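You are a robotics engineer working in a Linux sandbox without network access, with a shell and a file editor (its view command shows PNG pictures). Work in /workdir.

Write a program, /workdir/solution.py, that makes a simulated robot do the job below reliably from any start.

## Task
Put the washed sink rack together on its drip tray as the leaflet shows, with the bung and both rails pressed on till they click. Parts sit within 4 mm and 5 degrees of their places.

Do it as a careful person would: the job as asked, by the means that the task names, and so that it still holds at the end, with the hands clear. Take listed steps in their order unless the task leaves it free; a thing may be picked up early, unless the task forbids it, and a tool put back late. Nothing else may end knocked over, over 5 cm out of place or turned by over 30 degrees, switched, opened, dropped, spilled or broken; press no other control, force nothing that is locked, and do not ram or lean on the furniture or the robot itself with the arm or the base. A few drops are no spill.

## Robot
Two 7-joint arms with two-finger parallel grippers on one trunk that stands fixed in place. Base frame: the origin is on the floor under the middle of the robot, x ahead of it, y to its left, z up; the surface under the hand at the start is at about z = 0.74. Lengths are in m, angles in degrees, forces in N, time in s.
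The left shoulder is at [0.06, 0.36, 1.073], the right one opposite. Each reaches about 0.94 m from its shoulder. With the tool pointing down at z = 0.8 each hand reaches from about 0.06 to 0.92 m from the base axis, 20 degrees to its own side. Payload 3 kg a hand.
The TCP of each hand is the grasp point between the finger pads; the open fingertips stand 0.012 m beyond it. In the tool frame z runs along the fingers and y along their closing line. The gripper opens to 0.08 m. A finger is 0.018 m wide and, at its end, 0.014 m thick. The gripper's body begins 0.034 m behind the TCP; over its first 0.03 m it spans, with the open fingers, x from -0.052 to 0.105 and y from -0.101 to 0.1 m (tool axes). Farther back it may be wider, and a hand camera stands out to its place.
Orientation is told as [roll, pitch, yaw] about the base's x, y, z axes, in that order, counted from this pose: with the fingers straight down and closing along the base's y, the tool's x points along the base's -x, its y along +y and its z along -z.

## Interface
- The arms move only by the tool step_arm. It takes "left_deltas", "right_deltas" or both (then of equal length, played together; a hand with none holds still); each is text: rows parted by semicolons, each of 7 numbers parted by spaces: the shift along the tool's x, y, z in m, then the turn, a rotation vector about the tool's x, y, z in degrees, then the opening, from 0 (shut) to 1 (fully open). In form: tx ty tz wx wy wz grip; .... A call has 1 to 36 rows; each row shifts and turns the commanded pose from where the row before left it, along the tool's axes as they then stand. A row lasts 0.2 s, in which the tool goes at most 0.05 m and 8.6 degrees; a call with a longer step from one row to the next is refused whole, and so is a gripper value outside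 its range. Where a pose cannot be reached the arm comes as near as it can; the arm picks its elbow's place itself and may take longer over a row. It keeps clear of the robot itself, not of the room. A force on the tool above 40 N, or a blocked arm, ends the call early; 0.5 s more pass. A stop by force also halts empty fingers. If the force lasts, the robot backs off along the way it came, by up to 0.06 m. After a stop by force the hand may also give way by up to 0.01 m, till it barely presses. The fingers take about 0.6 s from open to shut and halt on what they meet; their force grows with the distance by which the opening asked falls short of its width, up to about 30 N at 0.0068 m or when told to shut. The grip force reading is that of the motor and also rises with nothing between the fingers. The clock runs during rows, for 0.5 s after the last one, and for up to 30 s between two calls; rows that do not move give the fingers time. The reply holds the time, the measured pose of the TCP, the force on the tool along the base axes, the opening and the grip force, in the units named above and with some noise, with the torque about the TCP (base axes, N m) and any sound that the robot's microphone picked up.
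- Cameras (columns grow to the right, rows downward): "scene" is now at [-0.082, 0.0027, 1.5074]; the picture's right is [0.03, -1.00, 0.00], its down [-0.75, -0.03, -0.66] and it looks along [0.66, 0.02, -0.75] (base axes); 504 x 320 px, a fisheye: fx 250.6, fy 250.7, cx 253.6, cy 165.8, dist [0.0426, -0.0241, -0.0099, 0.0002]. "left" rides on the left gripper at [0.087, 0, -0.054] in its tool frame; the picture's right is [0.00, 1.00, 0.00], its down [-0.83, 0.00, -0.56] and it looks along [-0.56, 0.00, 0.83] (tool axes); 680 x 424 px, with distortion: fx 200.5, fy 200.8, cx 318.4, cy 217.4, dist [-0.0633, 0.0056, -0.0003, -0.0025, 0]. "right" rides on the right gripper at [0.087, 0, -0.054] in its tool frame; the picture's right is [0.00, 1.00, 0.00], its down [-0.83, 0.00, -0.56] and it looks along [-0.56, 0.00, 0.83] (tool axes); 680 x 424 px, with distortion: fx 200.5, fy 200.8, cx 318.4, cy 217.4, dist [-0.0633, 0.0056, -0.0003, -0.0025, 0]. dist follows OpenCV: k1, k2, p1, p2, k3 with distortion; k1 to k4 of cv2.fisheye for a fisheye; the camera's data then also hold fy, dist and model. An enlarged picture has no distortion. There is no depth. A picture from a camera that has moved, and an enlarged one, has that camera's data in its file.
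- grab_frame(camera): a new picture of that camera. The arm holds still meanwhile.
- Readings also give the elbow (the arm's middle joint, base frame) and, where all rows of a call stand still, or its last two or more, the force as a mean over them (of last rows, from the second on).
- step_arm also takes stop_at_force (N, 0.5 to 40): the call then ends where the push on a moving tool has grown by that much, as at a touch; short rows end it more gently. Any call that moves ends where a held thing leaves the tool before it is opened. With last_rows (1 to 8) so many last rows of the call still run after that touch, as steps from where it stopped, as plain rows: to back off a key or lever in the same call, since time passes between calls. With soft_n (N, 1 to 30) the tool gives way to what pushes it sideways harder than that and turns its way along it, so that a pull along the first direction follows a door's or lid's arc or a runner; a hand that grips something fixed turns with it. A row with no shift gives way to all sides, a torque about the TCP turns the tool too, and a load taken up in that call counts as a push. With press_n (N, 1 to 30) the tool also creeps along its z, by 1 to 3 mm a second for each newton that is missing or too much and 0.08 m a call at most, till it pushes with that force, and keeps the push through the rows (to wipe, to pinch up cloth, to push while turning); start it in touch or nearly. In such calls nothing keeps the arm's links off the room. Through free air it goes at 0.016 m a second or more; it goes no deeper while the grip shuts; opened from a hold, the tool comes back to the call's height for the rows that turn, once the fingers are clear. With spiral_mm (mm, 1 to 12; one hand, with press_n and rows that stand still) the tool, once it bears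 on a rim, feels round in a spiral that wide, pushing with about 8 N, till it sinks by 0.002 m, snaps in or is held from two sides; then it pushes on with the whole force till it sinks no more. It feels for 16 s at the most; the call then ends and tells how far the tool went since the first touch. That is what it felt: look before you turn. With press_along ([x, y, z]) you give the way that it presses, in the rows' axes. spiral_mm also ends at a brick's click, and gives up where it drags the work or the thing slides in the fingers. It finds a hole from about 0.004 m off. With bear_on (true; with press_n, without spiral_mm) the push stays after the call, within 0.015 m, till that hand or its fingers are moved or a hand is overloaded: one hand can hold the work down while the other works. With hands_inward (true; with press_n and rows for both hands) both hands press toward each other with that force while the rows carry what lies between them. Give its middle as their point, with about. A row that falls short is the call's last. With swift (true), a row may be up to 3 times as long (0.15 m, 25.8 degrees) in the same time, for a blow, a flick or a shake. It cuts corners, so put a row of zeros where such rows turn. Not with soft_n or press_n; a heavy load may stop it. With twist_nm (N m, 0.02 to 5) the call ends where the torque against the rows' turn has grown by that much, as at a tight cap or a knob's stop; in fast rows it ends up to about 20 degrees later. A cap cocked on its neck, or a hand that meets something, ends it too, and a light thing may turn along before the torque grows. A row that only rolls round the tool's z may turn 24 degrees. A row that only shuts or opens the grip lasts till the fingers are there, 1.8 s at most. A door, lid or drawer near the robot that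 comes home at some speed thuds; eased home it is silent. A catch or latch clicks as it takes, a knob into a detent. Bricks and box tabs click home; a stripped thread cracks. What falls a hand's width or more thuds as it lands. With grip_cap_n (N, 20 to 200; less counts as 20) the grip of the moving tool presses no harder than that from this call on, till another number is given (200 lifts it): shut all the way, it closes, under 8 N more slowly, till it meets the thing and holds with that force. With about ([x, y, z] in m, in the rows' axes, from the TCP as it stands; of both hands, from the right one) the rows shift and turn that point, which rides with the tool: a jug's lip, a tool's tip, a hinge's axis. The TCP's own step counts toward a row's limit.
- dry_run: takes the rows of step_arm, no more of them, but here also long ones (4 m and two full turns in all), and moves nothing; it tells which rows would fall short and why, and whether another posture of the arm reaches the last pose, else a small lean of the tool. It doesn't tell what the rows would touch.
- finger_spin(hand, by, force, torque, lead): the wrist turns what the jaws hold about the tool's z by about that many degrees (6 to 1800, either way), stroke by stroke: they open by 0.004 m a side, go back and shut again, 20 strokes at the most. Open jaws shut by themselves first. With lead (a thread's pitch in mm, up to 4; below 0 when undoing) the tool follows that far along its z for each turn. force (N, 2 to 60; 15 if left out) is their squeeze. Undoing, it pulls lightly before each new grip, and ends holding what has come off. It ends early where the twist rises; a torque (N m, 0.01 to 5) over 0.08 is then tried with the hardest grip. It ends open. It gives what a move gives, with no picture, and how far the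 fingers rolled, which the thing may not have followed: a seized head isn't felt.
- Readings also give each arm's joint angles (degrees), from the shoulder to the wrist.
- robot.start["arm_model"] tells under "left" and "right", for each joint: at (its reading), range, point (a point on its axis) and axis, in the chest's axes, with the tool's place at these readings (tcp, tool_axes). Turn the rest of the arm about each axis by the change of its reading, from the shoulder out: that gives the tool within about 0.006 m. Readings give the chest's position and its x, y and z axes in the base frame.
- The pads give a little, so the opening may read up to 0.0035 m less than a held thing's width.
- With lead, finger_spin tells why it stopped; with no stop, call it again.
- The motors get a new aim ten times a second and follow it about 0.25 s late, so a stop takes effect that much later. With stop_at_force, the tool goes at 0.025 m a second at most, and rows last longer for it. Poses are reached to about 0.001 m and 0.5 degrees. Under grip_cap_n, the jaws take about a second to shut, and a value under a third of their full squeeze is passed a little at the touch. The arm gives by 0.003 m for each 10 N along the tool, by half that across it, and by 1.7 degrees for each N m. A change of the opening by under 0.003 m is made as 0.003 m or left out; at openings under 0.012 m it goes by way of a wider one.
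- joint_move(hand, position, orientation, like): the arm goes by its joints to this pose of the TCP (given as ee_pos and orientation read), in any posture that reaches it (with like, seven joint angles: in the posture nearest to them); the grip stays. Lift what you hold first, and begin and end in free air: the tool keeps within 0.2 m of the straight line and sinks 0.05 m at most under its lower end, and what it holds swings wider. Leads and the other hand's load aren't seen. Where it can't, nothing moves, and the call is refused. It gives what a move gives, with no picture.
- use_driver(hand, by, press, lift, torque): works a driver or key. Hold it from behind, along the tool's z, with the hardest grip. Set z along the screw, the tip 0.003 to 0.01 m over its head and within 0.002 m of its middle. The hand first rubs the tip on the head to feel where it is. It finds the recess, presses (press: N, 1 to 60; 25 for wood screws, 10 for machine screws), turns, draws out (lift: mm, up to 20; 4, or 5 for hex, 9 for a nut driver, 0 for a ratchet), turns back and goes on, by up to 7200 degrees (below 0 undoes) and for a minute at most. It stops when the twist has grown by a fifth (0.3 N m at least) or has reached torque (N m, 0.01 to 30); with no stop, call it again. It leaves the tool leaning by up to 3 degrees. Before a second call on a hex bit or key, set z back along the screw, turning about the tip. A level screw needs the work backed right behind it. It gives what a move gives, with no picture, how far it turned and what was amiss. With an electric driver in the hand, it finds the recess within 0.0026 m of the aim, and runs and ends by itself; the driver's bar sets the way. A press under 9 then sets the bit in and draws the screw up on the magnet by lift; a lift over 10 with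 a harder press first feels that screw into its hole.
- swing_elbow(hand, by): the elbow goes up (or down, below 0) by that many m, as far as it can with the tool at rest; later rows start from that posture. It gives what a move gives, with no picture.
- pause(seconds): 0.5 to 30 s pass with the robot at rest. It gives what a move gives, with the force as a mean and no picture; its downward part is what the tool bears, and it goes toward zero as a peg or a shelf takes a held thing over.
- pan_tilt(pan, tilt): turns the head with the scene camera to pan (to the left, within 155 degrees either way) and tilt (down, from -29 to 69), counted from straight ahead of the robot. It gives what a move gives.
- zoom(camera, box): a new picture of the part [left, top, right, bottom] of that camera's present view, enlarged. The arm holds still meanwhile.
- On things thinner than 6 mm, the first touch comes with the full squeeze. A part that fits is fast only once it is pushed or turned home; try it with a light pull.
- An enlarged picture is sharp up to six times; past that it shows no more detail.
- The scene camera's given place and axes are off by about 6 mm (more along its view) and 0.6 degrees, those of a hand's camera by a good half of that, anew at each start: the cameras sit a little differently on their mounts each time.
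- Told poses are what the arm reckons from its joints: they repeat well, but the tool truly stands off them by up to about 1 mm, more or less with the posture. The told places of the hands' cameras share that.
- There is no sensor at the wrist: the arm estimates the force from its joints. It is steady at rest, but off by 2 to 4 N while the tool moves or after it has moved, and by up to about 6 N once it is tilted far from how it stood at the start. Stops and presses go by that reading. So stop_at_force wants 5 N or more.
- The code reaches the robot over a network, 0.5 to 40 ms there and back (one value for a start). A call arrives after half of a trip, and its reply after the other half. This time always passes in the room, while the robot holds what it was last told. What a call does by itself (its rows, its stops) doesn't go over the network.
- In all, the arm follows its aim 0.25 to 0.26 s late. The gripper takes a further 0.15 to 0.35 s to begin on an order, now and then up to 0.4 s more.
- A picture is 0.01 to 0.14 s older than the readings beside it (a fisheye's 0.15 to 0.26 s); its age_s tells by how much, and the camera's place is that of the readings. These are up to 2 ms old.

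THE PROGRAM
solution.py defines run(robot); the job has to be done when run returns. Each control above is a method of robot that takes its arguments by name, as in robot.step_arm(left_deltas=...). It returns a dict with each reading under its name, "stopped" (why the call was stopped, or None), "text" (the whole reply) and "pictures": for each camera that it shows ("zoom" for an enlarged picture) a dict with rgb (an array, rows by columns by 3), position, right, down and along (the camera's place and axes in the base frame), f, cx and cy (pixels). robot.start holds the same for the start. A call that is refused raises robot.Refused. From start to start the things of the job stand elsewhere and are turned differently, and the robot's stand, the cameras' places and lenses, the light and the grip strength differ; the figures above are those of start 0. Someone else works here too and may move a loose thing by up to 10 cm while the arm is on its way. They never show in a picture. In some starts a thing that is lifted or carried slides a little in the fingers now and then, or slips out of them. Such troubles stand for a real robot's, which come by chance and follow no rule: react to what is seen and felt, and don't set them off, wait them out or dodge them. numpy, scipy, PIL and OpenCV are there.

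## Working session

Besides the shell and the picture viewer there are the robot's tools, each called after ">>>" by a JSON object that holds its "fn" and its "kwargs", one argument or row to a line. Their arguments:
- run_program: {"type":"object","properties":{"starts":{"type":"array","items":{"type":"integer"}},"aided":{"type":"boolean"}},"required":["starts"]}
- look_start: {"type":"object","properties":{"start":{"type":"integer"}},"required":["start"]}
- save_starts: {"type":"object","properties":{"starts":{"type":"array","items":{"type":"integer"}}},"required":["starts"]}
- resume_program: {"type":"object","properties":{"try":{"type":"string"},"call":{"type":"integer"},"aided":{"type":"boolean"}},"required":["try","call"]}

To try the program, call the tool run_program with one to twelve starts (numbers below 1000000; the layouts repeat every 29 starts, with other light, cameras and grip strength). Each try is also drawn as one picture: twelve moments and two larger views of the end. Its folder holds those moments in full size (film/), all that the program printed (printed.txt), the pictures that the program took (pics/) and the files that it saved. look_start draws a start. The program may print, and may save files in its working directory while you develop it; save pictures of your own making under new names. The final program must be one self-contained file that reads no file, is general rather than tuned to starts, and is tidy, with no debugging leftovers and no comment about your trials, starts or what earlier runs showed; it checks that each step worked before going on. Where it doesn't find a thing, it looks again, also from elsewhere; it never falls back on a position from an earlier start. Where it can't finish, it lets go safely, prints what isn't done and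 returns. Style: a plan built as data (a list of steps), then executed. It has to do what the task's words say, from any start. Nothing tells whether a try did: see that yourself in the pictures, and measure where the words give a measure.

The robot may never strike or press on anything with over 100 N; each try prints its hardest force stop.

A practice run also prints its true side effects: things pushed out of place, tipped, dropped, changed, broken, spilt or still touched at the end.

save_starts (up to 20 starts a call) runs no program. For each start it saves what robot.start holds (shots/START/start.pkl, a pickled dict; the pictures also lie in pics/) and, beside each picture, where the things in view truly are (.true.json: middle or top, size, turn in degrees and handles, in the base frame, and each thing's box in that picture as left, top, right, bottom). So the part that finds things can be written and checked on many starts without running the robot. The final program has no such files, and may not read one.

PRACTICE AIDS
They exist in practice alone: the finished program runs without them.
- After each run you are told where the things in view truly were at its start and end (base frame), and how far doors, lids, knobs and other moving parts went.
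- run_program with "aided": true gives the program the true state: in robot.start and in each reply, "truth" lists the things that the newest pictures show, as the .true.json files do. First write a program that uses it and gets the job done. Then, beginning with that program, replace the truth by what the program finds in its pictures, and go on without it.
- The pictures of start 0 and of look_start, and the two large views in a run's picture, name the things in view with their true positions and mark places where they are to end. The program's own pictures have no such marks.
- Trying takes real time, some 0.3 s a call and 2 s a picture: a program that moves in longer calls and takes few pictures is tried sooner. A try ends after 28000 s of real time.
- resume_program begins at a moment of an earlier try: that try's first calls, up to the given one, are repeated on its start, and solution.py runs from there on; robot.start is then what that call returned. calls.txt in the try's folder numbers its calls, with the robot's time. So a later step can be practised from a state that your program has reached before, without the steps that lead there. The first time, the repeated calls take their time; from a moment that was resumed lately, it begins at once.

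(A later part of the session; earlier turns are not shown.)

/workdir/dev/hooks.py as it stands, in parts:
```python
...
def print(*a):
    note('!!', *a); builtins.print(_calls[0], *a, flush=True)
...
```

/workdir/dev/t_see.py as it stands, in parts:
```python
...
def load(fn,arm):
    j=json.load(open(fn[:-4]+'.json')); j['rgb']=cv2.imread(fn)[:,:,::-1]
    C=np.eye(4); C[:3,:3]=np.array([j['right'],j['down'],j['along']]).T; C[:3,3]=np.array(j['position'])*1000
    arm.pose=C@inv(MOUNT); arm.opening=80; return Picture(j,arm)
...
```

```bash
cd /workdir && cat src/a_poses.py src/b_shapes.py; cat dev/build.py dev/x_droptest.py dev/joints.py; ls dev
```

```text
"""Puts the sink rack together on its drip tray, in the leaflet's order.

Every part has a small solid model. The hand cameras find the parts by colour and
locate them by fitting the models' edges; a part is located once more in the fingers,
together with its seat, just before it goes in. Lengths are in mm, angles in degrees,
and a pose is a 4x4 matrix in the robot's base frame.
"""
import functools
import itertools
import re
from dataclasses import dataclass

import cv2
import numpy as np
from scipy.optimize import least_squares
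from scipy.spatial.transform import Rotation

# ---------------------------------------------------------------------------- poses

X, Y, Z = np.eye(3)
NONE = np.zeros(3)
inv = np.linalg.inv
norm = np.linalg.norm


def twist(six):
    """The pose with this shift and rotation vector."""
    pose = np.eye(4)
    pose[:3, :3] = cv2.Rodrigues(np.radians(np.asarray(six[3:], float)))[0]
    pose[:3, 3] = six[:3]
    return pose


def untwist(pose):
    return np.r_[pose[:3, 3], Rotation.from_matrix(pose[:3, :3]).as_rotvec(degrees=True)]


def shift(x=0.0, y=0.0, z=0.0):
    return twist([x, y, z, 0, 0, 0])


def spin(axis, degrees, about=NONE):
    return shift(*about) @ twist([0, 0, 0, *(axis * degrees)]) @ shift(*np.negative(about))


def moved(pose, points):
    points = np.asarray(points, float)
    return cv2.transform(points.reshape(1, -1, 3), pose[:3]).reshape(points.shape) if points.size else points


def moved_by_each(poses, points):
    return points @ poses[:, :3, :3].transpose(0, 2, 1) + poses[:, None, :3, 3]


def dot(vectors, others):
    return np.einsum("...i,...i->...", vectors, others)


def unit(vectors):
    return vectors / np.maximum(np.sqrt(dot(vectors, vectors)), 1e-9)[..., None]


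def heading(pose):
    return np.degrees(np.arctan2(pose[1, 0], pose[0, 0]))


def upright_at(pose):
    return shift(*pose[:3, 3]) @ spin(Z, heading(pose))


def spread_out(points, count):
    """Indices of `count` points that lie far from each other."""
    chosen, gap = [], norm(points - points.mean(0), axis=1)
    for _ in range(min(count, len(points))):
        chosen.append(gap.argmax())
        to_new = norm(points - points[chosen[-1]], axis=1)
        gap = to_new if len(chosen) == 1 else np.minimum(gap, to_new)
    return np.array(chosen)


def box_corners(box, grow=0):
    """A box is a row of its low corner and its high corner."""
    return np.array(list(itertools.product(*zip(box[:3] - grow, box[3:] + grow))))


def box_gaps(points, boxes):
    """Signed distance from each point to each box."""
    over = np.maximum(boxes[:, :3] - points[:, None], points[:, None] - boxes[:, 3:])
    return norm(np.maximum(over, 0), axis=2) + np.minimum(over.max(2), 0)


def box_pair_gaps(boxes, others, pose):
    """How far each of the other boxes, placed at `pose`, stands off the faces of each box."""
    middles = moved(pose, (others[:, :3] + others[:, 3:]) / 2)
    halves = (others[:, 3:] - others[:, :3]) / 2 @ np.abs(pose[:3, :3]).T
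    return (np.maximum(boxes[:, None, :3] - middles, middles - boxes[:, None, 3:]) - halves).max(2)


def behind_boxes(points, eye, boxes, pose, grow):
    """Which points the boxes, grown a little and placed at `pose`, hide from `eye`."""
    local = moved(inv(pose), points)
    ray = moved(inv(pose), eye) - local
    ray[np.abs(ray) < 1e-6] = 1e-6
    low = (boxes[:, :3] - grow - local[:, None]) / ray[:, None]
    high = (boxes[:, 3:] + grow - local[:, None]) / ray[:, None]
    enter, leave = np.minimum(low, high).max(2), np.maximum(low, high).min(2)
    return ((enter < leave) & (leave > 0) & (enter < 1)).any(1)


DOWN = spin(Y, 180)
HALF_TURN = spin(Z, 180)

# --------------------------------------------------------------------------- shapes
# A shape's origin is the middle of its foot (a rod's: of its axis), x runs along it.

TABLE = 740.0
TRAY_FLOOR, POCKET_TOP = 4.0, 15.6
LEFT_POCKET, RIGHT_POCKET = (0, 150), (0, -80)
HOLDER_POCKET, DRAIN = (45, -137), (-60, -137)
END_HEIGHT, NOTCH_PITCH, NOTCH_DEPTH, NOTCH_BACK = 50.0, 26.0, 11.0, 6.5
RAIL_HEIGHT, ROD_HALF, ROD_RADIUS, ROD_CHAMFER = 14.0, 121.0, 5.0, 1.0
REST_PITCH, BLOCK_PITCH = 32.0, 40.0


class Shape:
    """Edges that a camera can see, probes that show its colour, boxes that take up room, marks that fix its pose."""

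    def __init__(self, colour, spacing=3.0, bright_top=False):
        self.colour, self.spacing, self.bright_top = colour, spacing, bright_top
        self.rows, self.boxes, self.probes, self.marks = [], [], [], []

    def line(self, start, end, face, other_face, radius=0.0):
        """An edge between two faces, given by their normals."""
        start, way = np.array(start, float), np.subtract(end, start)
        count = max(2, int(norm(way) / self.spacing))
        for share in (np.arange(count) + 1) / (count + 1):
            self.rows.append(np.r_[start + share * way, unit(way), face, other_face, radius])

    def tube(self, start, end, radius):
        """The two outlines of a cylinder."""
        for side in (1, -1):
            self.line(start, end, NONE, NONE, side * radius)

    def ring(self, centre, radius, cap, outward, axis=Z, count=24):
        """A round edge; `cap` and `outward` give the signs of its two faces' normals."""
        for angle in np.arange(count) * 2 * np.pi / count:
            spoke = np.cos(angle) * Y + np.sin(angle) * np.cross(axis, Y)
            self.rows.append(np.r_[centre + radius * spoke, np.cross(axis, spoke),
                                   cap * axis, outward * spoke, 0])

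    def frame(self, centre, half_x, half_y, cap, outward, corner=0.0):
        """A level rectangle of edges."""
        for side in (1, -1):
            for along, across, length, width in ((X, Y, half_x, half_y), (Y, X, half_y, half_x)):
                middle, arm = centre + side * width * across, (length - corner) * along
                self.line(middle - arm, middle + arm, cap * Z, outward * side * across)

    def posts(self, half_x, half_y, top):
        for i, j in itertools.product((1, -1), repeat=2):
            self.line((i * half_x, j * half_y, 0), (i * half_x, j * half_y, top), i * X, j * Y)

    def box(self, xs, ys, zs):
        self.boxes.append([min(xs), min(ys), min(zs), max(xs), max(ys), max(zs)])

    def block(self, half_x, half_y, top):
        self.frame(top * Z, half_x, half_y, 1, 1)
        self.frame(NONE, half_x, half_y, -1, 1)
        self.posts(half_x, half_y, top)
        self.box((-half_x, half_x), (-half_y, half_y), (0, top))

    def pocket(self, centre, half_x, half_y, wall, top, corner=1.0):
        """Four walls round an opening."""
        x, y = centre
        self.frame(np.r_[x, y, top], half_x, half_y, 1, -1, corner)
        self.frame(np.r_[x, y, top], half_x + wall, half_y + wall, 1, 1, corner)
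        for side in (1, -1):
            self.box((x + side * half_x, x + side * (half_x + wall)), (y - half_y, y + half_y), (0, top))
            self.box((x - half_x, x + half_x), (y + side * half_y, y + side * (half_y + wall)), (0, top))

    def finish(self):
        rows, self.boxes = np.array(self.rows), np.array(self.boxes, float)
        self.points, self.tangents, self.radii = rows[:, :3], rows[:, 3:6], rows[:, 12]
        self.faces = rows[:, 6:12].reshape(-1, 2, 3)
        clouds = []
        for box in self.boxes:
            axes = [np.linspace(a, b, 2 + int((b - a) / (5 if b - a < 260 else 10)))
                    for a, b in zip(box[:3], box[3:])]
            clouds.append(np.stack(np.meshgrid(*axes), -1).reshape(-1, 3))
        cloud = np.concatenate(clouds)
        self.cloud = cloud[box_gaps(cloud, self.boxes).min(1) > -0.01]
        self.low, self.high = self.cloud.min(0), self.cloud.max(0)
        self.middle = (self.low + self.high) / 2
        self.corners = box_corners(np.r_[self.low, self.high])
        inner = self.cloud - np.clip((self.cloud - self.middle) * 0.3, -3, 3)
        self.probes = np.array(self.probes) if self.probes else inner[spread_out(inner, 28)]
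        self.marks = np.array(self.marks) if self.marks else self.probes[:4]
        self.radius = norm(self.high - self.middle)
        pairs = [(i, i + bit) for i in range(8) for bit in (1, 2, 4) if not i & bit]
        self.box_edges = np.concatenate([box_corners(box)[pairs] for box in self.boxes])
        return self


def tray_shape():
    shape = Shape("white", 5, bright_top=True)
    shape.pocket((0, 0), 108, 171, 4, 17.7, corner=14)
    shape.box((-108, 108), (-171, 171), (0, TRAY_FLOOR))
    shape.spacing = 4
    shape.pocket(LEFT_POCKET, 98.65, 12.6, 3.8, POCKET_TOP)
    shape.pocket(RIGHT_POCKET, 98.65, 12.6, 3.8, POCKET_TOP)
    shape.pocket(HOLDER_POCKET, 35.6, 25.6, 2.85, POCKET_TOP)
    shape.ring(np.r_[DRAIN, POCKET_TOP], 14, 1, 1)
    shape.ring(np.r_[DRAIN, POCKET_TOP], 9.4, 1, -1)
    shape.box(np.add(DRAIN[0], (-10, 10)), np.add(DRAIN[1], (-10, 10)), (0, POCKET_TOP))
    return shape


def end_shape():
    """Its notches are open toward +y."""
    shape, top, floor = Shape("blue"), END_HEIGHT - 0.3, END_HEIGHT - NOTCH_DEPTH
    length, side, back = 97.9, 11.9, -NOTCH_BACK
    shape.frame(NONE, length, side, -1, 1)
    shape.posts(length, side, top)
    shape.line((-length, -side, top), (length, -side, top), Z, -Y)
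    shape.box((-length, length), (-side, side), (0, floor))
    shape.box((-length, length), (-side, back), (floor, top))
    cuts = [-length, *(i * NOTCH_PITCH + half for i in range(-3, 4) for half in (-5.5, 5.5)), length]
    for a, b in zip(cuts[::2], cuts[1::2]):
        shape.line((a, side, top), (b, side, top), Z, Y)
        shape.box((a, b), (-side, side), (floor, top))
    for a, b in zip(cuts[1::2], cuts[2::2]):
        shape.line((a, back, top), (b, back, top), Z, Y)
        shape.line((a, side, floor), (b, side, floor), Z, Y)
        for x, face in ((a, X), (b, -X)):
            shape.line((x, back, top), (x, side, top), Z, face)
            shape.line((x, side, floor), (x, side, top), Y, face)
    for way in (1, -1):
        shape.line((way * length, -side, top), (way * length, side, top), Z, way * X)
        shape.tube((way * 91, 0, top), (way * 91, 0, top + 8), 3.35)
        shape.ring(np.r_[way * 91, 0, top], 3.35, 0, 1, count=12)
        shape.box((way * 88.6, way * 93.4), (-2.4, 2.4), (top, top + 10))
    return shape


def rail_shape():
    shape = Shape("blue")
    shape.block(100, 12.03, RAIL_HEIGHT)
    for x, radius in ((91, 3.7), (-91, 3.7), (39, 3.33), (-39, 3.33)):
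        shape.ring(np.r_[x, 0, RAIL_HEIGHT], radius, 1, 0, count=20)
    return shape


def holder_shape():
    shape = Shape("blue")
    shape.pocket((0, 0), 32, 22, 3, 89.2, corner=5)
    shape.frame(NONE, 35, 25, -1, 1, corner=5)
    shape.box((-32, 32), (-22, 22), (0, 3))
    for i, j in itertools.product((1, -1), repeat=2):
        shape.tube((i * 30, j * 20, 2), (i * 30, j * 20, 86), 5)
    return shape


def divider_shape():
    shape = Shape("white")
    shape.block(31, 1.6, 104.5)
    shape.block(1.6, 21.1, 85)
    # Its foot is mostly in shadow.
    shape.probes = [(x, 0, z) for z in (102, 55, 88, 72) for x in (-28, 28, -17, 17)] + [(0, 0, 94), (0, 0, 102)]
    shape.probes += [(0, y, 84) for y in (-19, -10, 10, 19)]
    return shape


def bung_shape():
    shape = Shape("red", 1.5)
    shape.ring(25 * Z, 11, 1, 0, count=32)
    shape.ring(22.8 * Z, 13, 1, 1, count=32)
    shape.ring(8.7 * Z, 13, -1, 1, count=32)
    shape.ring(0.5 * Z, 8.7, -1, 1)
    shape.tube(8.7 * Z, 22.8 * Z, 13)
    shape.tube(1 * Z, 8 * Z, 8.85)
    for half_x, half_y in ((12, 5), (9.2, 9.2), (5, 12)):
        shape.box((-half_x, half_x), (-half_y, half_y), (8.7, 24.5))
    shape.box((-6, 6), (-6, 6), (0, 8.7))
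    shape.marks = [NONE, 25 * Z]
    return shape


def hoop_shape():
    shape = Shape("steel", 2)
    shape.tube((-29, 0, 65), (29, 0, 65), 2.97)
    shape.box((-35, 35), (-2.1, 2.1), (62.9, 67.1))
    for way in (1, -1):
        shape.tube((way * 39, 0, 1), (way * 39, 0, 55), 2.97)
        shape.ring(np.r_[way * 39, 0, 0.3], 2.9, -1, 1)
        shape.box((way * 36.9, way * 41.1), (-2.1, 2.1), (0, 61))
    return shape


def rod_shape():
    shape = Shape("steel")
    shape.tube(-ROD_HALF * X, ROD_HALF * X, ROD_RADIUS)
    for way in (1, -1):
        shape.ring(way * (ROD_HALF - ROD_CHAMFER) * X, ROD_RADIUS, way, 1, axis=X, count=32)
    for half_y, half_z in ((4.6, 1.9), (1.9, 4.6)):
        shape.box((-ROD_HALF, ROD_HALF), (-half_y, half_y), (-half_z, half_z))
    shape.marks = [-ROD_HALF * X, ROD_HALF * X]
    return shape


def block_shape():
    """The wooden block that the hoops stand in."""
    shape = Shape("wood")
    shape.block(55, 35, 15.5)
    return shape


def rest_shape():
    """The notched wooden rest that the rods lie on."""
    shape = Shape("wood", 4)
    cuts = [-124, *(i * REST_PITCH + half for i in range(-3, 4) for half in (-5.4, 5.4)), 124]
    for y in (80, -80):
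        shape.frame(y * Y, 124, 10, 0, 1)
        shape.box((-124, 124), (y - 10, y + 10), (0, 14))
        for a, b in zip(cuts[::2], cuts[1::2]):
            shape.frame(np.r_[(a + b) / 2, y, 18.7], (b - a) / 2, 10, 1, 1)
            shape.box((a, b), (y - 10, y + 10), (14, 18.7))
            shape.probes += [((a + b) / 2, y + aside, 18.7) for aside in (-5, 5)]
    shape.box((-10, 10), (-70, 70), (0, 5.5))
    return shape


def leaflet_shape():
    shape = Shape("white", 6)
    shape.line((0, -210, 0), (0, 210, 0), -X, NONE)
    for y in (210, -210):
        shape.line((0, y, 0), (0, y, 200), -X, NONE)
    shape.box((0, 2), (-210, 210), (0, 290))
    shape.probes = [(0, y, z) for y in range(-200, 201, 25) for z in (5, 30)]
    return shape


SHAPES = {make.__name__.removesuffix("_shape"): make().finish() for make in (
    tray_shape, end_shape, rail_shape, holder_shape, divider_shape, bung_shape,
    hoop_shape, rod_shape, block_shape, rest_shape, leaflet_shape)}

HAND_BODY = np.array([
    [-20, -100, -48, 20, 100, -35], [-30, -102, -112, 30, 102, -48], [-62, -62, -280, 62, 62, -112],
    [-55, -18, -88, -28, 18, -46], [72, -14, -88, 110, 14, -50], [25, -6, -105, 75, 6, -66]], float)


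def finger_boxes(opening):
    """The room that the fingers take up, in the tool's frame."""
    boxes = []
    for half_x, inner, outer, low, high in ((9, 0, 14.3, -9, 11), (11, 4, 20, -17, -9), (12.5, 8, 25.5, -35, -17)):
        boxes.append([-half_x, opening / 2 + inner, low, half_x, opening / 2 + outer, high])
        boxes.append([-half_x, -opening / 2 - outer, low, half_x, -opening / 2 - inner, high])
    return np.array(boxes)


@dataclass(eq=False)
class Thing:
    kind: str
    pose: np.ndarray

    @property
    def shape(self):
        return SHAPES[self.kind]

    @property
    def middle(self):
        return moved(self.pose, self.shape.middle)

    @property
    def corners(self):
        return moved(self.pose, self.shape.corners)

    @property
    def cloud(self):
        return moved(self.pose, self.shape.cloud)

    @property
    def tipped(self):
        return bool(self.pose[2, 2] < 0.85)

    @property
    def extent(self):
        """What a picture of the thing should show; a rod may have slid along its axis."""
        return moved(self.pose, self.shape.corners * (1.2 if self.kind == "rod" else 1, 1, 1))
import sys,glob,base64,zlib,re
# usage: build.py final | build.py LAST [state.pkl] [extra.py]
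def source(dev):
    out=[]
    for l in ''.join(open(f).read() for f in sorted(glob.glob('/workdir/src/*.py'))).split('\n'):
        if l.endswith('#dev') and not dev or l.endswith('#final') and dev: continue
        out.append(re.sub(r'  #(dev|final)$','',l))
    return '\n'.join(out)
if __name__=='__main__':
    a=sys.argv[1:]; parts=[source(a[0]!='final')]
    if a[0]!='final':
        st=[x for x in a if x.endswith('.pkl')]
        parts+=[open('/workdir/dev/hooks.py').read(),'LAST = %d\nSTATE = %r\n'%(int(a[0]),base64.b64encode(zlib.compress(open(st[0],'rb').read())).decode() if st else '')]
        parts+=[open(x).read() for x in a if x.endswith('.py')]
    open('/workdir/solution.py','w').write(''.join(parts))

# ---- drops on purpose, to try the recovery
import random
_armed, _job = [], []
_glide = Arm.glide
def _drop_glide(arm, poses):
    job = _job[0] if _job else None
    if _armed and job.load and job.load.part.kind == _armed[0][0] and norm((poses[-1] - arm.aim)[:2, 3]) > 40:
        k = max(2, int(_armed.pop()[1] * len(poses)))
        arm.follow(poses[:k])
        if job.load.part.kind in TILT:
            part = job.load.pose; up = shift(z=TILT[job.load.part.kind][1]); sgn = 1 if k % 2 else -1
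            tilted = up @ part @ spin(X, sgn * TILT[job.load.part.kind][0], job.load.part.shape.middle) @ inv(job.load.hold)
            _glide(arm, arm.line(arm.aim, up @ arm.aim) + arm.line(up @ arm.aim, tilted)); poses, k = [arm.aim], 0
        arm.grip = job.load.grip.width + 6
        arm.follow((poses[k:k + 1] or poses[-1:]) * 4); arm.set_grip(0)
        raise Trouble('let fall on purpose')
    _glide(arm, poses)
Arm.glide = _drop_glide
_do = Job.do
def _drop_do(job, step):
    _job[:] = [job]; _armed.clear()
    if step.name in DROPS: _armed.append((step.kind, random.Random(int(job.things[0].pose[0, 3] * 7) + len(job.placed) + SALT).uniform(0.0, 0.9)))
    try: _do(job, step)
    except Trouble as t:
        if step.kind == 'end': raise
        print('GIVEN UP', t); _armed.clear()
        if job.load: job.free_hand()
        if job.begun in job.things and job.begun not in job.placed.values(): job.placed['stray %d' % len(job.placed)] = job.begun
Job.do = _drop_do
_free = Job.free_hand
def _free_dump(job):
    _free(job); _dump(job, len([n for n in job.placed if n != 'tray']))
Job.free_hand = _free_dump
TILT = {}
import sys,re,glob,numpy as np
np.set_printoptions(precision=0,suppress=True,linewidth=200)
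for r in sys.argv[1:]:
    T=open(r+'/replies.txt').read(); o=r[5:]
    for s in ('left','right'):
        J=np.array([eval(x) for x in re.findall(s+r'_joint angles: (\[.*?\])',T)])
        o+='  %s %s'%(s[0],' '.join('%d..%d'%(a,b) for a,b in zip(J.min(0),J.max(0))))
    print(o,'| short',len(re.findall('out of reach',T)),set(re.findall(r'\(row \d+: ([a-z0-9 ]*)',T)))
base.py
build.py
cam.py
drops.py
fall.py
fit0.pkl
fit0.py
fit1.pkl
fit1.py
geo.py
hooks.py
joints.py
mont.py
off.py
ortho.py
raw.py
stat.py
sub.py
summ.py
sumry.py
t_cal.py
t_cal2.py
t_det.py
t_div.py
t_div2.py
t_dropview.py
t_end.py
t_fall.py
t_fall2.py
t_fallplan.py
t_hand.py
t_lines.py
t_mem.py
t_plan.py
t_rodfall.py
t_see.py
t_survey.py
t_top.py
t_v.py
x_dropdata.py
x_droptest.py
x_jam.py
x_survey.py
xbase.py
```

```bash
cd /workdir && cat src/c_seeing.py; cat dev/hooks.py
```

```text
# --------------------------------------------------------------------------- seeing

CELL = 2.0

# The nearness to an edge that speaks neither for a pose nor against it.
UNDECIDED = 0.3
ALIKE_WAY = np.cos(np.radians(6))


class Picture:
    """An undistorted picture of a hand's camera."""

    def __init__(self, shot, arm):
        self.rgb = cv2.GaussianBlur(shot["rgb"].astype(np.float32), (0, 0), 0.9)
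        self.told_focus, self.centre = shot["f"], np.array([shot["cx"], shot["cy"]])
        self.size = np.array(self.rgb.shape[1::-1])
        self.arm, self.hand = arm, np.r_[HAND_BODY[:1], finger_boxes(arm.opening)]
        self.tool = camera_pose(shot) @ inv(arm.told_mount)
        self.tool[:3, 3] = arm.pose[:3, 3]
        self.maps, self.known_edges = {}, None

    @property
    def camera(self):
        return self.tool @ self.arm.mount

    @property
    def focus(self):
        return self.told_focus * self.arm.zoom

    def pixels(self, points):
        local = moved(inv(self.camera), points)
        scale = self.focus / np.maximum(local[..., 2], 1.0)
        return np.stack([self.centre[i] + local[..., i] * scale for i in (0, 1)], -1)

    def inside(self, pixels, margin=0):
        x, y = pixels[..., 0], pixels[..., 1]
        return (x >= margin) & (y >= margin) & (x <= self.size[0] - 1 - margin) & (y <= self.size[1] - 1 - margin)

    def lookup(self, image, pixels, outside, *channel):
        column, row = (np.clip(pixels[..., i] + 0.5, 0, self.size[i] - 1).astype(int) for i in (0, 1))
        return np.where(self.inside(pixels), image[(row, column, *channel)], outside)

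    def plan(self, image, corner, cells, outside):
        """The image as it lies on a level grid of CELL-sized cells that begins at `corner`."""
        grid = np.c_[CELL * X, CELL * Y, corner - self.camera[:3, 3]]
        lens = np.array([[self.focus, 0, self.centre[0]], [0, self.focus, self.centre[1]], [0, 0, 1]])
        return cv2.warpPerspective(image, lens @ self.camera[:3, :3].T @ grid, cells,
                                   flags=cv2.INTER_NEAREST | cv2.WARP_INVERSE_MAP, borderValue=outside)

    def sample(self, pixels):
        return cv2.remap(self.rgb, pixels.astype(np.float32), None, cv2.INTER_CUBIC, borderMode=cv2.BORDER_REPLICATE)

    def behind_hand(self, points):
        return behind_boxes(points, self.camera[:3, 3], self.hand, self.tool, 2.5)

    def mask(self, boxes, pose):
        """The pixels that these boxes cover."""
        mask = np.zeros(self.rgb.shape[:2], np.uint8)
        for box in boxes:
            outline = np.clip(self.pixels(moved(pose, box_corners(box, 2))), -3e4, 3e4).astype(np.int32)
            cv2.fillConvexPoly(mask, cv2.convexHull(outline), 1)
        return mask > 0

    def tint(self, colour):
        """How well each pixel fits a colour, judged against the table's; undecided on the hand."""
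        if colour not in self.maps:
            logs = np.log((self.rgb + 6) / (self.arm.table_colour + 6))
            red, blue, light = logs[..., 0] - logs[..., 1], logs[..., 2] - logs[..., 1], logs[..., 1]
            cold = blue - red
            margins = {"blue": [(cold - 0.5) / 0.06],
                       "red": [(red - 0.35) / 0.06],
                       "wood": [(-cold - 0.1) / 0.04, (0.3 - red) / 0.05, (light + 0.1) / 0.1],
                       "white": [(cold - 0.15) / 0.04, (0.55 - cold) / 0.05, (light - 0.15) / 0.1],
                       "steel": [(cold - 0.15) / 0.05, (0.55 - cold) / 0.05]}[colour]
            fits = 0.5 + 0.5 * np.tanh(np.min(margins, axis=0))
            self.maps[colour] = np.where(self.mask(self.hand, self.tool), 0.45, fits).astype(np.float32)
        return self.maps[colour]

    def unexplained(self, colour, known):
        """The tint, undecided where a known thing accounts for it or may hide it."""
        tint = self.tint(colour).copy()
        for thing in known:
            covered = self.mask(thing.shape.boxes, thing.pose)
            tint[covered] = 0.45 if thing.shape.colour == colour else np.maximum(tint[covered], 0.45)
        return tint

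    def edge_map(self, blur):
        """Nearness to an edge, for eight directions of it."""
        if blur not in self.maps:
            slope_x, slope_y = (cv2.Sobel(self.rgb, -1, *order) / 8 for order in ((1, 0), (0, 1)))
            whole, layers = np.sqrt((slope_x ** 2 + slope_y ** 2).sum(2)), []
            disc = cv2.getStructuringElement(cv2.MORPH_ELLIPSE, (2 * blur - 1,) * 2)
            for angle in np.arange(8) * np.pi / 8:
                slope = norm(slope_y * np.cos(angle) - slope_x * np.sin(angle), axis=2)
                strength = (slope / (whole + 1e-3)) ** 6 * slope ** 2 / (slope ** 2 + (4 * np.median(whole)) ** 2)
                layers.append(cv2.GaussianBlur(cv2.dilate(strength, disc), (0, 0), blur / 2))
            self.maps[blur] = np.dstack(layers).astype(np.float16)
        return self.maps[blur]

    def account_for(self, things):
        """Notes for each pixel the directions of these things' edges there; the leaflet's print runs every way."""
        self.known_edges = np.zeros((*self.rgb.shape[:2], 2), np.float32)
        width = int(7 * self.focus / (self.camera[2, 3] - TABLE)) + 3
        lines = np.concatenate([self.pixels(moved(thing.pose, thing.shape.box_edges)) for thing in things])
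        for start, end in sorted(np.clip(lines, -3e4, 3e4), key=lambda line: norm(line[1] - line[0])):
            cv2.line(self.known_edges, start.astype(int), end.astype(int), unit(end - start).tolist(), width)
        for thing in things:
            if thing.kind == "leaflet":
                self.known_edges[self.mask(thing.shape.boxes, thing.pose)] = 1e3

    def nearness(self, pixels, ways, blur):
        """How near these pixels are to an edge that runs their way and that no known thing accounts for."""
        direction = np.round(np.arctan2(ways[..., 1], ways[..., 0]) * 8 / np.pi).astype(int) % 8
        nearness = self.lookup(self.edge_map(blur), pixels, UNDECIDED, direction)
        if self.known_edges is not None:
            known = np.stack([self.lookup(self.known_edges, pixels, 0, i) for i in (0, 1)], -1)
            nearness[(np.abs(dot(known, unit(ways))) > ALIKE_WAY) & (nearness > UNDECIDED)] = UNDECIDED
        return nearness


def model_edges(thing, picture, others):
    """The thing's edge points that the picture should show, and the ways along and across each."""
    shape, eye, turn = thing.shape, picture.camera[:3, 3], thing.pose[:3, :3]
    points, along = moved(thing.pose, shape.points), shape.tangents @ turn.T
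    across = np.cross(along, points - eye)
    apart = np.maximum(norm(across, axis=1), 2 * np.abs(shape.radii) + 1e-6)
    across = unit(across)
    points = points + across * (shape.radii / np.sqrt(1 - (shape.radii / apart) ** 2))[:, None]
    if shape.bright_top:
        across *= -np.sign(dot(shape.faces[:, 1] @ turn.T, across))[:, None]
    sight = unit(eye - points)
    facing = dot(shape.faces @ turn.T, sight[:, None]).max(1) > 0.1
    seen = (facing | (shape.radii != 0)) & picture.inside(picture.pixels(points), 5)
    seen &= np.abs(dot(along, sight)) < 0.96
    seen[seen] = ~picture.behind_hand(points[seen])
    for other in [thing] + [other for other in others if other is not thing]:
        if seen.any():
            grow = -0.3 if other is thing else 0.7
            bounds = np.r_[other.shape.low, other.shape.high][None]
            near = seen.copy()
            near[seen] = behind_boxes(points[seen], eye, bounds, other.pose, 1)
            seen[near] = ~behind_boxes(points[near], eye, other.shape.boxes, other.pose, grow)
    return points[seen], along[seen], across[seen]


def edge_offers(picture, points, along, across, reach, rising):
    """For each point the strongest edges within `reach` across it: offsets, weights, mm per pixel.

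    With `rising`, only edges count at which the picture gets brighter along `across`.
    """
    pixels = picture.pixels(points)
    tangent = unit(picture.pixels(points + 0.1 * along) - pixels)
    normal = tangent[:, ::-1] * (1, -1)
    scale = dot(picture.pixels(points + 0.1 * across) - pixels, normal) / 0.1
    normal, scale = normal * np.sign(scale)[:, None], np.abs(scale)
    span = np.minimum(reach * scale + 2, 90)
    steps = int(np.clip(2 * span.max(), 8, 70))
    ticks = np.arange(-steps, steps + 1) * (span / steps)[:, None]
    lines = pixels[:, None] + ticks[..., None] * normal[:, None]
    profile = np.mean([picture.sample(lines + aside * tangent[:, None]) for aside in range(-2, 3)], axis=0)
    tick = (span / steps)[:, None]
    change = profile[:, 2:] - profile[:, :-2]
    slope = np.sqrt(dot(change, change)) / (2 * tick)
    before, peak, after = slope[:, :-2], slope[:, 1:-1], slope[:, 2:]
    where = ticks[:, 2:-2] + tick * (before - after) / (2 * np.minimum(before - 2 * peak + after, -1e-6))
    floor = np.clip(3 * np.quantile(slope, 0.25), 1.2, 3.0)
    weight = np.where((peak > before) & (peak >= after), peak ** 2 / (peak ** 2 + (1.3 * floor) ** 2), 0)
    weight *= (peak > floor) * (0.7 + 0.3 * peak / peak.max(1, keepdims=True).clip(1e-6))
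    if rising:
        weight *= dot(change[:, 1:-1], np.ones(3)) > 0
    best = np.argsort(-weight, axis=1)[:, :8]
    return np.take_along_axis(where, best, 1) / scale[:, None], np.take_along_axis(weight, best, 1), 1 / scale


@dataclass
class Fit:
    """A move, and the share and the number of the model's edge points that the pictures bear out."""
    move: np.ndarray
    support: float = 0.0
    count: int = 0


def best_shift(slopes, offsets, weights, spread, reach):
    """Searches all over `spread` for the move that puts the most points on edges."""
    random = np.random.default_rng(0)
    some = random.permutation(len(slopes))[:400]
    slopes, offsets, weights = (values[some].astype(np.float32) for values in (slopes, offsets, weights))
    misses = -0.5 * (np.linspace(-reach, reach, 121, dtype=np.float32) - offsets[..., None]) ** 2
    rows, to_cells = 121 * np.arange(len(some), dtype=np.int32), slopes.T.copy() * np.float32(60 / reach)
    travel = np.sqrt((slopes ** 2).mean(0)) + 1e-9
    moves = random.uniform(-2.2, 2.2, (4000, 6)) * spread
    moves[0] = 0
    for blur in np.geomspace(max(reach / 7, 0.5), 0.3, 5):
        table = (weights[..., None] * np.exp(misses / np.float32(blur ** 2))).max(1)
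        table[:, [0, -1]] = 0
        cells = np.clip(np.einsum("ij,jk->ik", moves.astype(np.float32), to_cells) + 60.5, 0, 120).astype(np.int32)
        scores = table.take(cells + rows).mean(1) - 0.004 * ((moves / spread) ** 2).sum(1)
        best = moves[np.argsort(-scores)[:60]]
        noise = random.normal(size=(1440, 6)) * np.minimum(0.5 * blur / travel, 0.5 * spread)
        moves = np.r_[best, np.repeat(best, 24, axis=0) + noise]
    return best[0]


def fit(group, pictures, spread, others=(), about=None):
    """The move that lays the edges of a group of things on those in the pictures.

    `spread` tells how far off the group may be: three shifts and three turns in the frame `about`.
    """
    about = upright_at(group[0].pose) if about is None else about
    spread = np.maximum(spread, 1e-3)
    radius = max(norm(thing.corners - about[:3, 3], axis=1).max() for thing in group)
    wide = np.clip(2.5 * np.hypot(spread[:3].max(), np.radians(spread[3:].max()) * radius), 2, 16)
    move, rest = np.zeros(6), [other for other in others if other not in group]
    for stage, reach in enumerate((wide, 2.0, 1.2)):
        trial = [Thing(thing.kind, about @ twist(move) @ inv(about) @ thing.pose) for thing in group]
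        parts = []
        for picture, thing in itertools.product(pictures, trial):
            points, along, across = model_edges(thing, picture, trial + rest)
            if len(points):
                way = across @ about[:3, :3]
                slopes = np.c_[way, np.radians(np.cross(moved(inv(about), points) - move[:3], way))]
                parts.append((slopes, *edge_offers(picture, points, along, across, reach, thing.shape.bright_top)))
        if sum(len(part[0]) for part in parts) < 12:
            return Fit(np.eye(4))
        slopes, offsets, weights, pixel = map(np.concatenate, zip(*parts))
        if stage == 0:
            move = best_shift(slopes, offsets, weights, spread, reach)
            continue
        step = np.zeros(6)
        for blur in (0.6, 0.5, 0.4, 0.3) if stage == 1 else (0.35, 0.3, 0.25, 0.25):
            blur = np.hypot(blur, 0.45 * pixel)
            near = weights * np.exp(-0.5 * ((offsets - (slopes @ step)[:, None]) / blur[:, None]) ** 2)
            total = near.sum(1) + 1e-9
            trusted = slopes.T * total / (total + 0.25) / (1.0 + (2 * pixel) ** 2)
            pull = trusted @ ((near * offsets).sum(1) / total)
            step = np.linalg.solve(trusted @ slopes + np.diag(spread ** -2.0), pull - move / spread ** 2)
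        move = move + step
    return Fit(about @ twist(move) @ inv(about), np.minimum(total, 1).mean(), len(total))


def best_fit(group, pictures, tries, others, about=None, margin=0.04):
    """Fits from several starts, each a move and a spread; a later one has to be better by `margin`."""
    best, rest = None, [other for other in others if other not in group]
    for lead, spread in tries:
        found = fit([Thing(thing.kind, lead @ thing.pose) for thing in group], pictures, spread, rest, about)
        if not best or (found.support > best.support + margin and found.count > 0.7 * best.count):
            best = Fit(found.move @ lead, found.support, found.count)
    return best


def near_and_far(*spread):
    return [(np.eye(4), times * np.array(spread)) for times in (1, 3)]


def rod_slide(rod, picture):
    """The move along its axis that lays the rod's nearer end on the first edge across it, or None."""
    eye = moved(inv(rod.pose), picture.camera[:3, 3])
    way, ticks = np.sign(eye[0]), np.arange(-25, 25, 0.2)
    angles = np.arctan2(eye[2], eye[1]) + np.radians(np.linspace(-45, 45, 9))
    arc = np.c_[np.full(9, way * (ROD_HALF - ROD_CHAMFER)), ROD_RADIUS * np.cos(angles), ROD_RADIUS * np.sin(angles)]
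    colours = picture.sample(picture.pixels(moved(rod.pose, arc + way * ticks[:, None, None] * X)))
    slope = np.median(norm(colours[4:] - colours[:-4], axis=2), axis=1)
    peaks = np.flatnonzero((slope[:-1] > max(slope.max() / 4, 11)) & (slope[:-1] >= slope[1:]))
    return shift(*way * ticks[peaks[0] + 2] * rod.pose[:3, 0]) if len(peaks) else None


def locate(part, picture, tries, others, about=None, margin=0.04):
    """Fits one part in a close picture."""
    found = best_fit([part], [picture], tries, others, about, margin)
    if part.kind != "rod":
        return found
    slide = rod_slide(Thing("rod", found.move @ part.pose), picture)
    note("  slide", None if slide is None else slide[:3, 3])  #dev
    return Fit(found.move) if slide is None else Fit(slide @ found.move, found.support, found.count)


def colour_share(thing, pictures, others=()):
    """How much of the thing's place shows its colour, where nothing else is in the way."""
    shares = []
    for picture in pictures:
        points = moved(thing.pose, thing.shape.probes)
        seen = picture.inside(picture.pixels(points)) & ~picture.behind_hand(points)
        for other in others:
            if other is not thing:
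                seen &= ~behind_boxes(points, picture.camera[:3, 3], other.shape.boxes, other.pose, 0)
        shares.extend(picture.lookup(picture.tint(thing.shape.colour), picture.pixels(points[seen]), 0))
    return np.mean(shares) if len(shares) else 0.0


def poses_by_colour(shape, pictures, area, stance, turns, known):
    """The poses in `area` (x range, y range) where the pictures show the shape's colour, with their scores."""
    size, (low, high) = 2 * shape.radius, np.transpose(area)
    corner, cells = low - size, tuple(int(count) for count in (high - low + 2 * size) / CELL + 2)
    axes = [np.arange(*limits, 4.0 if size < 400 else 6.0) for limits in area]
    places = np.stack(np.meshgrid(*axes, [0.0]), -1).reshape(-1, 3)
    core = moved(stance, shape.probes[norm(shape.probes - np.mean(shape.probes, 0), axis=1).argmin()])
    views = [(picture, picture.unexplained(shape.colour, known)) for picture in pictures]
    hits = np.array([picture.lookup(cv2.dilate(tint, np.ones((5, 5))), picture.pixels(places + core[2] * Z), 0.45)
                     for picture, tint in views])
    places, hits = places[hits.max(0) > 0.6], hits.mean(0)[hits.max(0) > 0.6]

    @functools.cache
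    def tint_plan(height):
        votes = np.array([picture.plan(tint - 0.45, np.r_[corner, height], cells, 0) for picture, tint in views])
        return 0.45 + votes.sum(0) / (np.count_nonzero(votes, axis=0) + 1).astype(np.float32)

    def tint_at(spots):
        first, steps = (np.round(values[:, :2] / CELL).astype(int) @ (1, cells[0])
                        for values in (places - (*corner, 0), np.array(spots)))
        return np.mean([tint_plan(2 * round(spot[2] / 2)).take(first + step) for spot, step in zip(spots, steps)], 0)

    # A small thing has other colours round it.
    circle = [spin(Z, turn)[:3, 0] * 0.7 * size + TABLE * Z for turn in range(0, 360, 45)]
    around = tint_at(circle) / 2 * (size < 300)
    order = np.argsort(around - hits)[:2500]
    places, around = places[order], around[order]
    poses = np.array([spin(Z, turn) @ shift(-core[0], -core[1]) @ stance for turn in turns])
    colour = np.array([tint_at(moved(pose, shape.probes)) for pose in poses]) - around
    turn_of, place_of = np.unravel_index(np.argsort(-colour.ravel())[:2000], colour.shape)
    poses = poses[turn_of]
    poses[:, :3, 3] += places[place_of]
    return poses, colour[turn_of, place_of]


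def edge_scores(shape, poses, pictures):
    """For each pose, how near the shape's edges come to those in the pictures."""
    some = spread_out(shape.points, 90)
    rotate = poses[:, :3, :3].transpose(0, 2, 1)
    points, along = moved_by_each(poses, shape.points[some]), shape.tangents[some] @ rotate
    faces, gain = [shape.faces[some, i] @ rotate for i in (0, 1)], np.zeros(len(poses))
    for picture in pictures:
        shown = picture.inside(picture.pixels(points[:, :12])).any(1)
        if shown.any():
            sight = picture.camera[:3, 3] - points[shown]
            facing = np.maximum(*(dot(face[shown], sight) for face in faces)) >= 0
            outline = points[shown] - unit(np.cross(along[shown], sight)) * shape.radii[some, None]
            pixels = picture.pixels(outline)
            blur = int(np.clip(2.2 * picture.focus / np.median(norm(sight[:, :12], axis=2)), 2, 8))
            nearness = picture.nearness(pixels, picture.pixels(outline + along[shown]) - pixels, blur)
            gain[shown] += (facing * (nearness - UNDECIDED)).sum(1) / facing.sum(1).clip(1)
    return gain / len(pictures)


def distinct(shape, poses, count, apart):
    """The first few poses that differ from each other."""
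    marks, left, chosen = moved_by_each(poses, shape.marks), np.ones(len(poses), bool), []
    while left.any() and len(chosen) < count:
        chosen.append(left.argmax())
        left &= norm(marks - marks[chosen[-1]], axis=2).max(1) > apart
    return poses[chosen]


def likely_poses(kind, pictures, area, stance, turns, count, known=()):
    """A few distinct poses that fit the kind's colour and edges best."""
    shape = SHAPES[kind]
    poses, colour = poses_by_colour(shape, pictures, area, stance, turns, known)
    if not len(poses):
        return []
    return list(distinct(shape, poses[np.argsort(-colour - edge_scores(shape, poses, pictures))], count, 12))


def ground_under(things, spot):
    """A function that gives the height of the table and the things on it, for points round `spot`."""
    corner, heights = spot[:2] - 500, np.full((1000, 1000), TABLE, np.float32)
    boxes = [moved(thing.pose, box_corners(box))
             for thing in things if thing.kind != "leaflet" for box in thing.shape.boxes]
    for corners in sorted(boxes, key=lambda corners: corners[:, 2].max()):
        outline = np.round(corners[:, :2] - corner).astype(np.int32)
        cv2.fillConvexPoly(heights, cv2.convexHull(outline), corners[:, 2].max())
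    return lambda points: cv2.remap(heights, (points[..., :2] - corner).astype(np.float32), None,
                                    cv2.INTER_NEAREST, borderMode=cv2.BORDER_REPLICATE)


def settle(shape, turns, places, ground, tip):
    """The shape's poses at rest with its middle over `places`: it tips downhill, at first by `tip` at a time."""
    some, poses = spread_out(shape.points, 80), np.tile(np.eye(4), (len(turns), 1, 1))
    for angle in [*np.geomspace(tip, 0.3, int(4 * np.log(4 * tip))), 0]:
        points, along = (rows[some] @ turns.transpose(0, 2, 1) for rows in (shape.points - shape.middle, shape.tangents))
        points -= unit(Z - along * along[..., 2:]) * np.abs(shape.radii[some, None])
        heights = ground(points + places[:, None]) - points[..., 2]
        contacts = points[np.arange(len(points)), heights.argmax(1)]
        turns = Rotation.from_rotvec(angle * unit(np.cross(contacts, Z)), degrees=True).as_matrix() @ turns
    poses[:, :3, :3], poses[:, :3, 3] = turns, np.c_[places[:, :2], heights.max(1)] - turns @ shape.middle
    return poses


def fallen_poses(shape, pictures, spot, scatters, known):
    """The likeliest of many resting poses round `spot`, and their scores; good ones are varied again and again."""
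    random, ground, count = np.random.default_rng(), ground_under(known, spot), 2500
    tints = [picture.unexplained(shape.colour, known) for picture in pictures]
    for picture in pictures:
        picture.account_for(known)

    def scores(poses):
        probes = moved_by_each(poses, shape.probes)
        colours = [picture.lookup(tint, picture.pixels(probes), 0.45) for picture, tint in zip(pictures, tints)]
        return np.mean(colours, axis=(0, 2)) / 2 + edge_scores(shape, poses, pictures)

    def ranked(batches):
        return np.concatenate(batches)[np.argsort(-np.concatenate([scores(batch) for batch in batches]))]

    poses = ranked([settle(shape, Rotation.random(count, random).as_matrix(),
                           random.normal(spot, scatter, (count, 3)), ground, 20) for scatter in scatters])
    for noise in (4, 2.5, 1.5, 0.7):
        best = distinct(shape, poses, 50, 2 * noise)
        poses = best[random.integers(len(best), size=count)]
        slides = random.normal(0, noise * shape.radius / 50, (count, 1)) * poses[:, :3, 0]
        places = random.normal(poses[:, :3] @ np.r_[shape.middle, 1] + slides, noise)
        turns = Rotation.from_rotvec(random.normal(0, noise / shape.radius, (count, 3))).as_matrix()
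        poses = ranked([best, settle(shape, turns @ poses[:, :3, :3], places, ground, 3)])
    best = distinct(shape, poses, 6, 5)
    return best, scores(best)


def table_colour(pictures):
    grid = np.stack(np.meshgrid(np.arange(520, 900, 6), np.arange(-550, 700, 6), [TABLE]), -1).reshape(-1, 3)
    samples = []
    for picture in pictures:
        pixels = picture.pixels(grid)
        column, row = pixels[picture.inside(pixels)].astype(int).T
        samples.extend(picture.rgb[row, column])
    samples = np.array(samples)
    warmth = np.log((samples[:, 0] + 6) / (samples[:, 2] + 6))
    return np.median(samples[warmth > np.quantile(warmth, 0.6)], axis=0)


def calibrate(arm, tray, pictures):
    """Corrects the camera's mount and focus and the tray's pose; gives how far the worst view was off before."""
    sightings, worst = [], 0.0
    for picture in pictures:
        found = fit([tray], [picture], np.array([3, 3, 3, 0.5, 0.5, 0.7]))
        if found.count > 150 and found.support > 0.35:
            pose = found.move @ tray.pose
            points, along, across = model_edges(Thing("tray", pose), picture, ())
            worst = max(worst, norm(moved(inv(found.move), points) - points, axis=1).mean())
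            offsets, weights, pixel = edge_offers(picture, points, along, across, 1.2, rising=True)
            weights *= np.exp(-0.5 * (offsets / 0.5) ** 2)
            offset = offsets[np.arange(len(points)), weights.argmax(1)]
            sightings.append((picture.tool, moved(inv(pose), points), across @ pose[:3, :3],
                              moved(inv(picture.camera), points + offset[:, None] * across),
                              weights.max(1) / np.hypot(0.5, pixel)))
    if len(sightings) < 2:
        return np.inf

    def tray_pose(values):
        return tray.pose @ twist([*values[7:9], 0, 0, 0, values[9]])

    def misses(values):
        result = [values[:7] / (3, 3, 3, 0.5, 0.5, 0.5, 0.005)]
        for tool, points, across, seen, weight in sightings:
            camera = inv(tray_pose(values)) @ tool @ arm.mount @ twist(values[:6])
            rays = moved(camera, seen * (1, 1, 1 + values[6]))
            result.append(dot(rays - points, across) * weight)
        return np.concatenate(result)

    values = least_squares(misses, np.zeros(10), loss="soft_l1", x_scale="jac").x
    arm.mount, arm.zoom = arm.mount @ twist(values[:6]), arm.zoom * (1 + values[6])
    tray.pose = tray_pose(values)
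    return worst


# ======================= development hooks =======================
import pickle, base64, time, zlib, builtins, traceback
np.set_printoptions(precision=1, suppress=True, linewidth=200)
_calls = [0]; _shown = [0]
def note(*a):
    with open('notes.txt', 'a') as o: builtins.print(_calls[0], *[round(float(x), 2) if isinstance(x, (float, np.floating)) else x for x in a], file=o)
def print(*a):
    note('!!', *a); builtins.print(_calls[0], *a, flush=True)
def show(pic, things, tag=''):
    im = np.clip(pic.rgb, 0, 255).astype(np.uint8)[:, :, ::-1].copy()
    for t in things:
        P, _, _ = model_edges(t, pic, things)
        for u, v in pic.pixels(P): cv2.circle(im, (int(u * 8), int(v * 8)), 5, (0, 255, 0), -1, cv2.LINE_AA, 3)
    cv2.imwrite('o_%03d%s.jpg' % (_calls[0], tag), cv2.rotate(im, cv2.ROTATE_180))
    pickle.dump([(t.kind, t.pose) for t in things], open('t_%03d%s.pkl' % (_calls[0], tag), 'wb'))
_look = Arm.look
def _spy_look(a, *x, **k):
    pic = _look(a, *x, **k)
    pickle.dump(dict(pose=a.pose, opening=a.opening, mount=a.mount, told_mount=a.told_mount, zoom=a.zoom, table_colour=a.table_colour, side=a.side), open('p_%03d.pkl' % _calls[0], 'wb'))
    return pic
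Arm.look = _spy_look
class _Spy:
    def __init__(s, r): s._r = r; s.start = r.start; s.Refused = r.Refused
    def __getattr__(s, n):
        f = getattr(s._r, n)
        def g(**k):
            _calls[0] += 1
            r = f(**k)
            with open('replies.txt', 'a') as o: o.write('%d %s %s\n   %s\n' % (_calls[0], n, {a: (b if len(str(b)) < 60 else '%d rows' % len(str(b).split(';'))) for a, b in k.items()}, r['text'].replace('\n', ' ')))
            for h in re.findall('heard:.*', r['text']): note('  ', h)
            if r.get('stopped') and 'stop_at_force' not in k: note('STOPPED', r['stopped'][:200])
            return r
        return g
def _dump(job, i):
    st = dict(i=i, calls=_calls[0], things=[(t.kind, t.pose) for t in job.things], placed={n: job.things.index(t) for n, t in job.placed.items()},
              active=job.active and job.active.side, arms={s: {k: v for k, v in vars(a).items() if k not in ('robot', 'lens')} for s, a in job.arms.items()},
              lens={s: {k: v for k, v in a.lens.items() if k != 'rgb'} for s, a in job.arms.items()},
              dropped=[job.things.index(t) for t in job.dropped if t in job.things], begun=job.things.index(job.begun) if job.begun in job.things else None)
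    pickle.dump(st, open('state_%02d_call%d.pkl' % (i, _calls[0]), 'wb'))
def _load(robot, st):
    job = Job.__new__(Job); job.robot = robot; job.arms = {}; job.load = None
    for s, d in st['arms'].items():
        a = Arm.__new__(Arm); vars(a).update(d); a.robot = robot; a.lens = st['lens'][s]; job.arms[s] = a
    job.things = [Thing(k, p) for k, p in st['things']]; job.placed = {n: job.things[i] for n, i in st['placed'].items()}
    job.active = job.arms.get(st['active']); job.confirmed = []; job.dropped = {job.things[i] for i in st.get('dropped', [])}; job.begun = None if st.get('begun') is None else job.things[st['begun']]; _calls[0] = st['calls']
    return job
def run(robot):
    robot = _Spy(robot); t0 = time.time()
    try:
        if STATE:
            st = pickle.loads(zlib.decompress(base64.b64decode(STATE))); job = _load(robot, st); first = st['i']
        else:
            job = Job(robot); job.survey(); first = 0
        for i in range(first, LAST):
            _dump(job, i); note('==', PLAN[i].name); job.do(PLAN[i])
        _dump(job, LAST)
        if LAST == len(PLAN): job.withdraw()
    except Exception:
        print(traceback.format_exc()[-700:])
    print('real', round(time.time() - t0), 'placed', len(job.placed) - 1)
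```

```bash
cd /workdir && ls runs | tail -20; python3 dev/joints.py runs/032* ; python3 - <<'E'
import pickle,glob
f=glob.glob('shots/*/start.pkl')[0]
s=pickle.load(open(f,'rb'))
print(s.keys())
print(s['arm_model'])
E
```

```text
028_start10
028_start4
028_start7
028_start8
029_start11
029_start14
029_start16
029_start18
029_start3
029_start9
031_start0
031_start1
031_start11
031_start14
031_start3
031_start8
032_start1
032_start10
032_start18
032_start7
032_start1  l -14..33 -17..63 -27..12 63..144 -10..56 46..62 -102..69  r -27..42 -16..79 -21..29 24..143 -25..50 35..86 -194..75 | short 11 {'the arm is stretched'}
032_start10  l -4..43 -20..63 -36..11 64..144 -14..64 27..70 -183..69  r -148..20 -88..54 0..147 41..148 -48..74 21..84 -203..81 | short 0 set()
032_start18  l -140..32 -16..55 -8..127 79..143 -28..22 25..62 -86..69  r -11..45 -16..82 -32..23 23..144 -10..60 21..89 -108..75 | short 11 {'the arm is stretched'}
032_start7  l -13..93 -19..80 -113..11 51..144 -14..99 46..85 -203..69  r -150..42 -79..69 -23..161 22..144 -48..98 19..87 -176..75 | short 10 {'the arm is stretched', 'joint 3 at its end '}
dict_keys(['stopped', 'text', 't', 'left_ee_pos', 'left_orientation', 'left_force', 'left_moment', 'left_opening', 'left_grip_force', 'left_joint angles', 'left_elbow', 'right_ee_pos', 'right_orientation', 'right_force', 'right_moment', 'right_opening', 'right_grip_force', 'right_joint angles', 'right_elbow', 'chest position', 'chest axes', 'head pan, tilt', 'pictures', 'arm_model'])
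{'left': {'at': [8.09, 5.05, 5.05, 115.31, -0.53, 59.64, 13.37], 'range': [[-164.0, 164.0], [-99.0, 99.0], [-164.0, 164.0], [6.0, 174.0], [-164.0, 164.0], [-33.0, 179.0], [-209.0, 119.0]], 'point': [[0.06, 0.36, 0.0], [0.06, 0.36, 0.0], [0.0875, 0.3561, 0.3148], [0.1675, 0.3374, 0.3075], [0.5307, 0.2517, 0.1848], [0.5307, 0.2517, 0.1848], [0.6163, 0.2313, 0.0778]], 'axis': [[0.0, 0.0, -1.0], [0.1408, 0.99, 0.0], [-0.0871, 0.0124, -0.9961], [0.2271, 0.9738, -0.0077], [-0.8396, 0.1999, 0.5051], [0.2317, 0.9728, 0.0003], [-0.0005, -0.0001, 1.0]], 'slides': [False, False, False, False, False, False, False], 'tcp': [0.6164, 0.2313, -0.0222], 'tool_axes': [[-1.0, 0.0004, -0.0005], [0.0004, 1.0, 0.0001], [0.0005, 0.0001, -1.0]]}, 'right': {'at': [-38.41, 5.37, -2.2, 126.55, 0.18, 47.94, -40.71], 'range': [[-164.0, 164.0], [-99.0, 99.0], [-164.0, 164.0], [6.0, 174.0], [-164.0, 164.0], [-33.0, 179.0], [-209.0, 119.0]], 'point': [[0.06, -0.36, 0.0], [0.06, -0.36, 0.0], [0.0832, -0.3784, 0.3146], [0.1455, -0.4318, 0.3069], [0.4038, -0.6542, 0.1118], [0.4038, -0.6542, 0.1118], [0.4707, -0.712, 0.005]], 'axis': [[0.0, 0.0, 1.0], [0.6213, 0.7836, 0.0], [0.0733, -0.0581, 0.9956], [0.6509, 0.7592, -0.0036], [0.5634, -0.4862, -0.6679], [0.6524, 0.7578, -0.0013], [0.0012, -0.0027, -1.0]], 'slides': [False, False, False, False, False, False, False], 'tcp': [0.4708, -0.7122, -0.095], 'tool_axes': [[-1.0, 0.0004, -0.0012], [0.0004, 1.0, -0.0027], [0.0012, -0.0027, -1.0]]}}
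```

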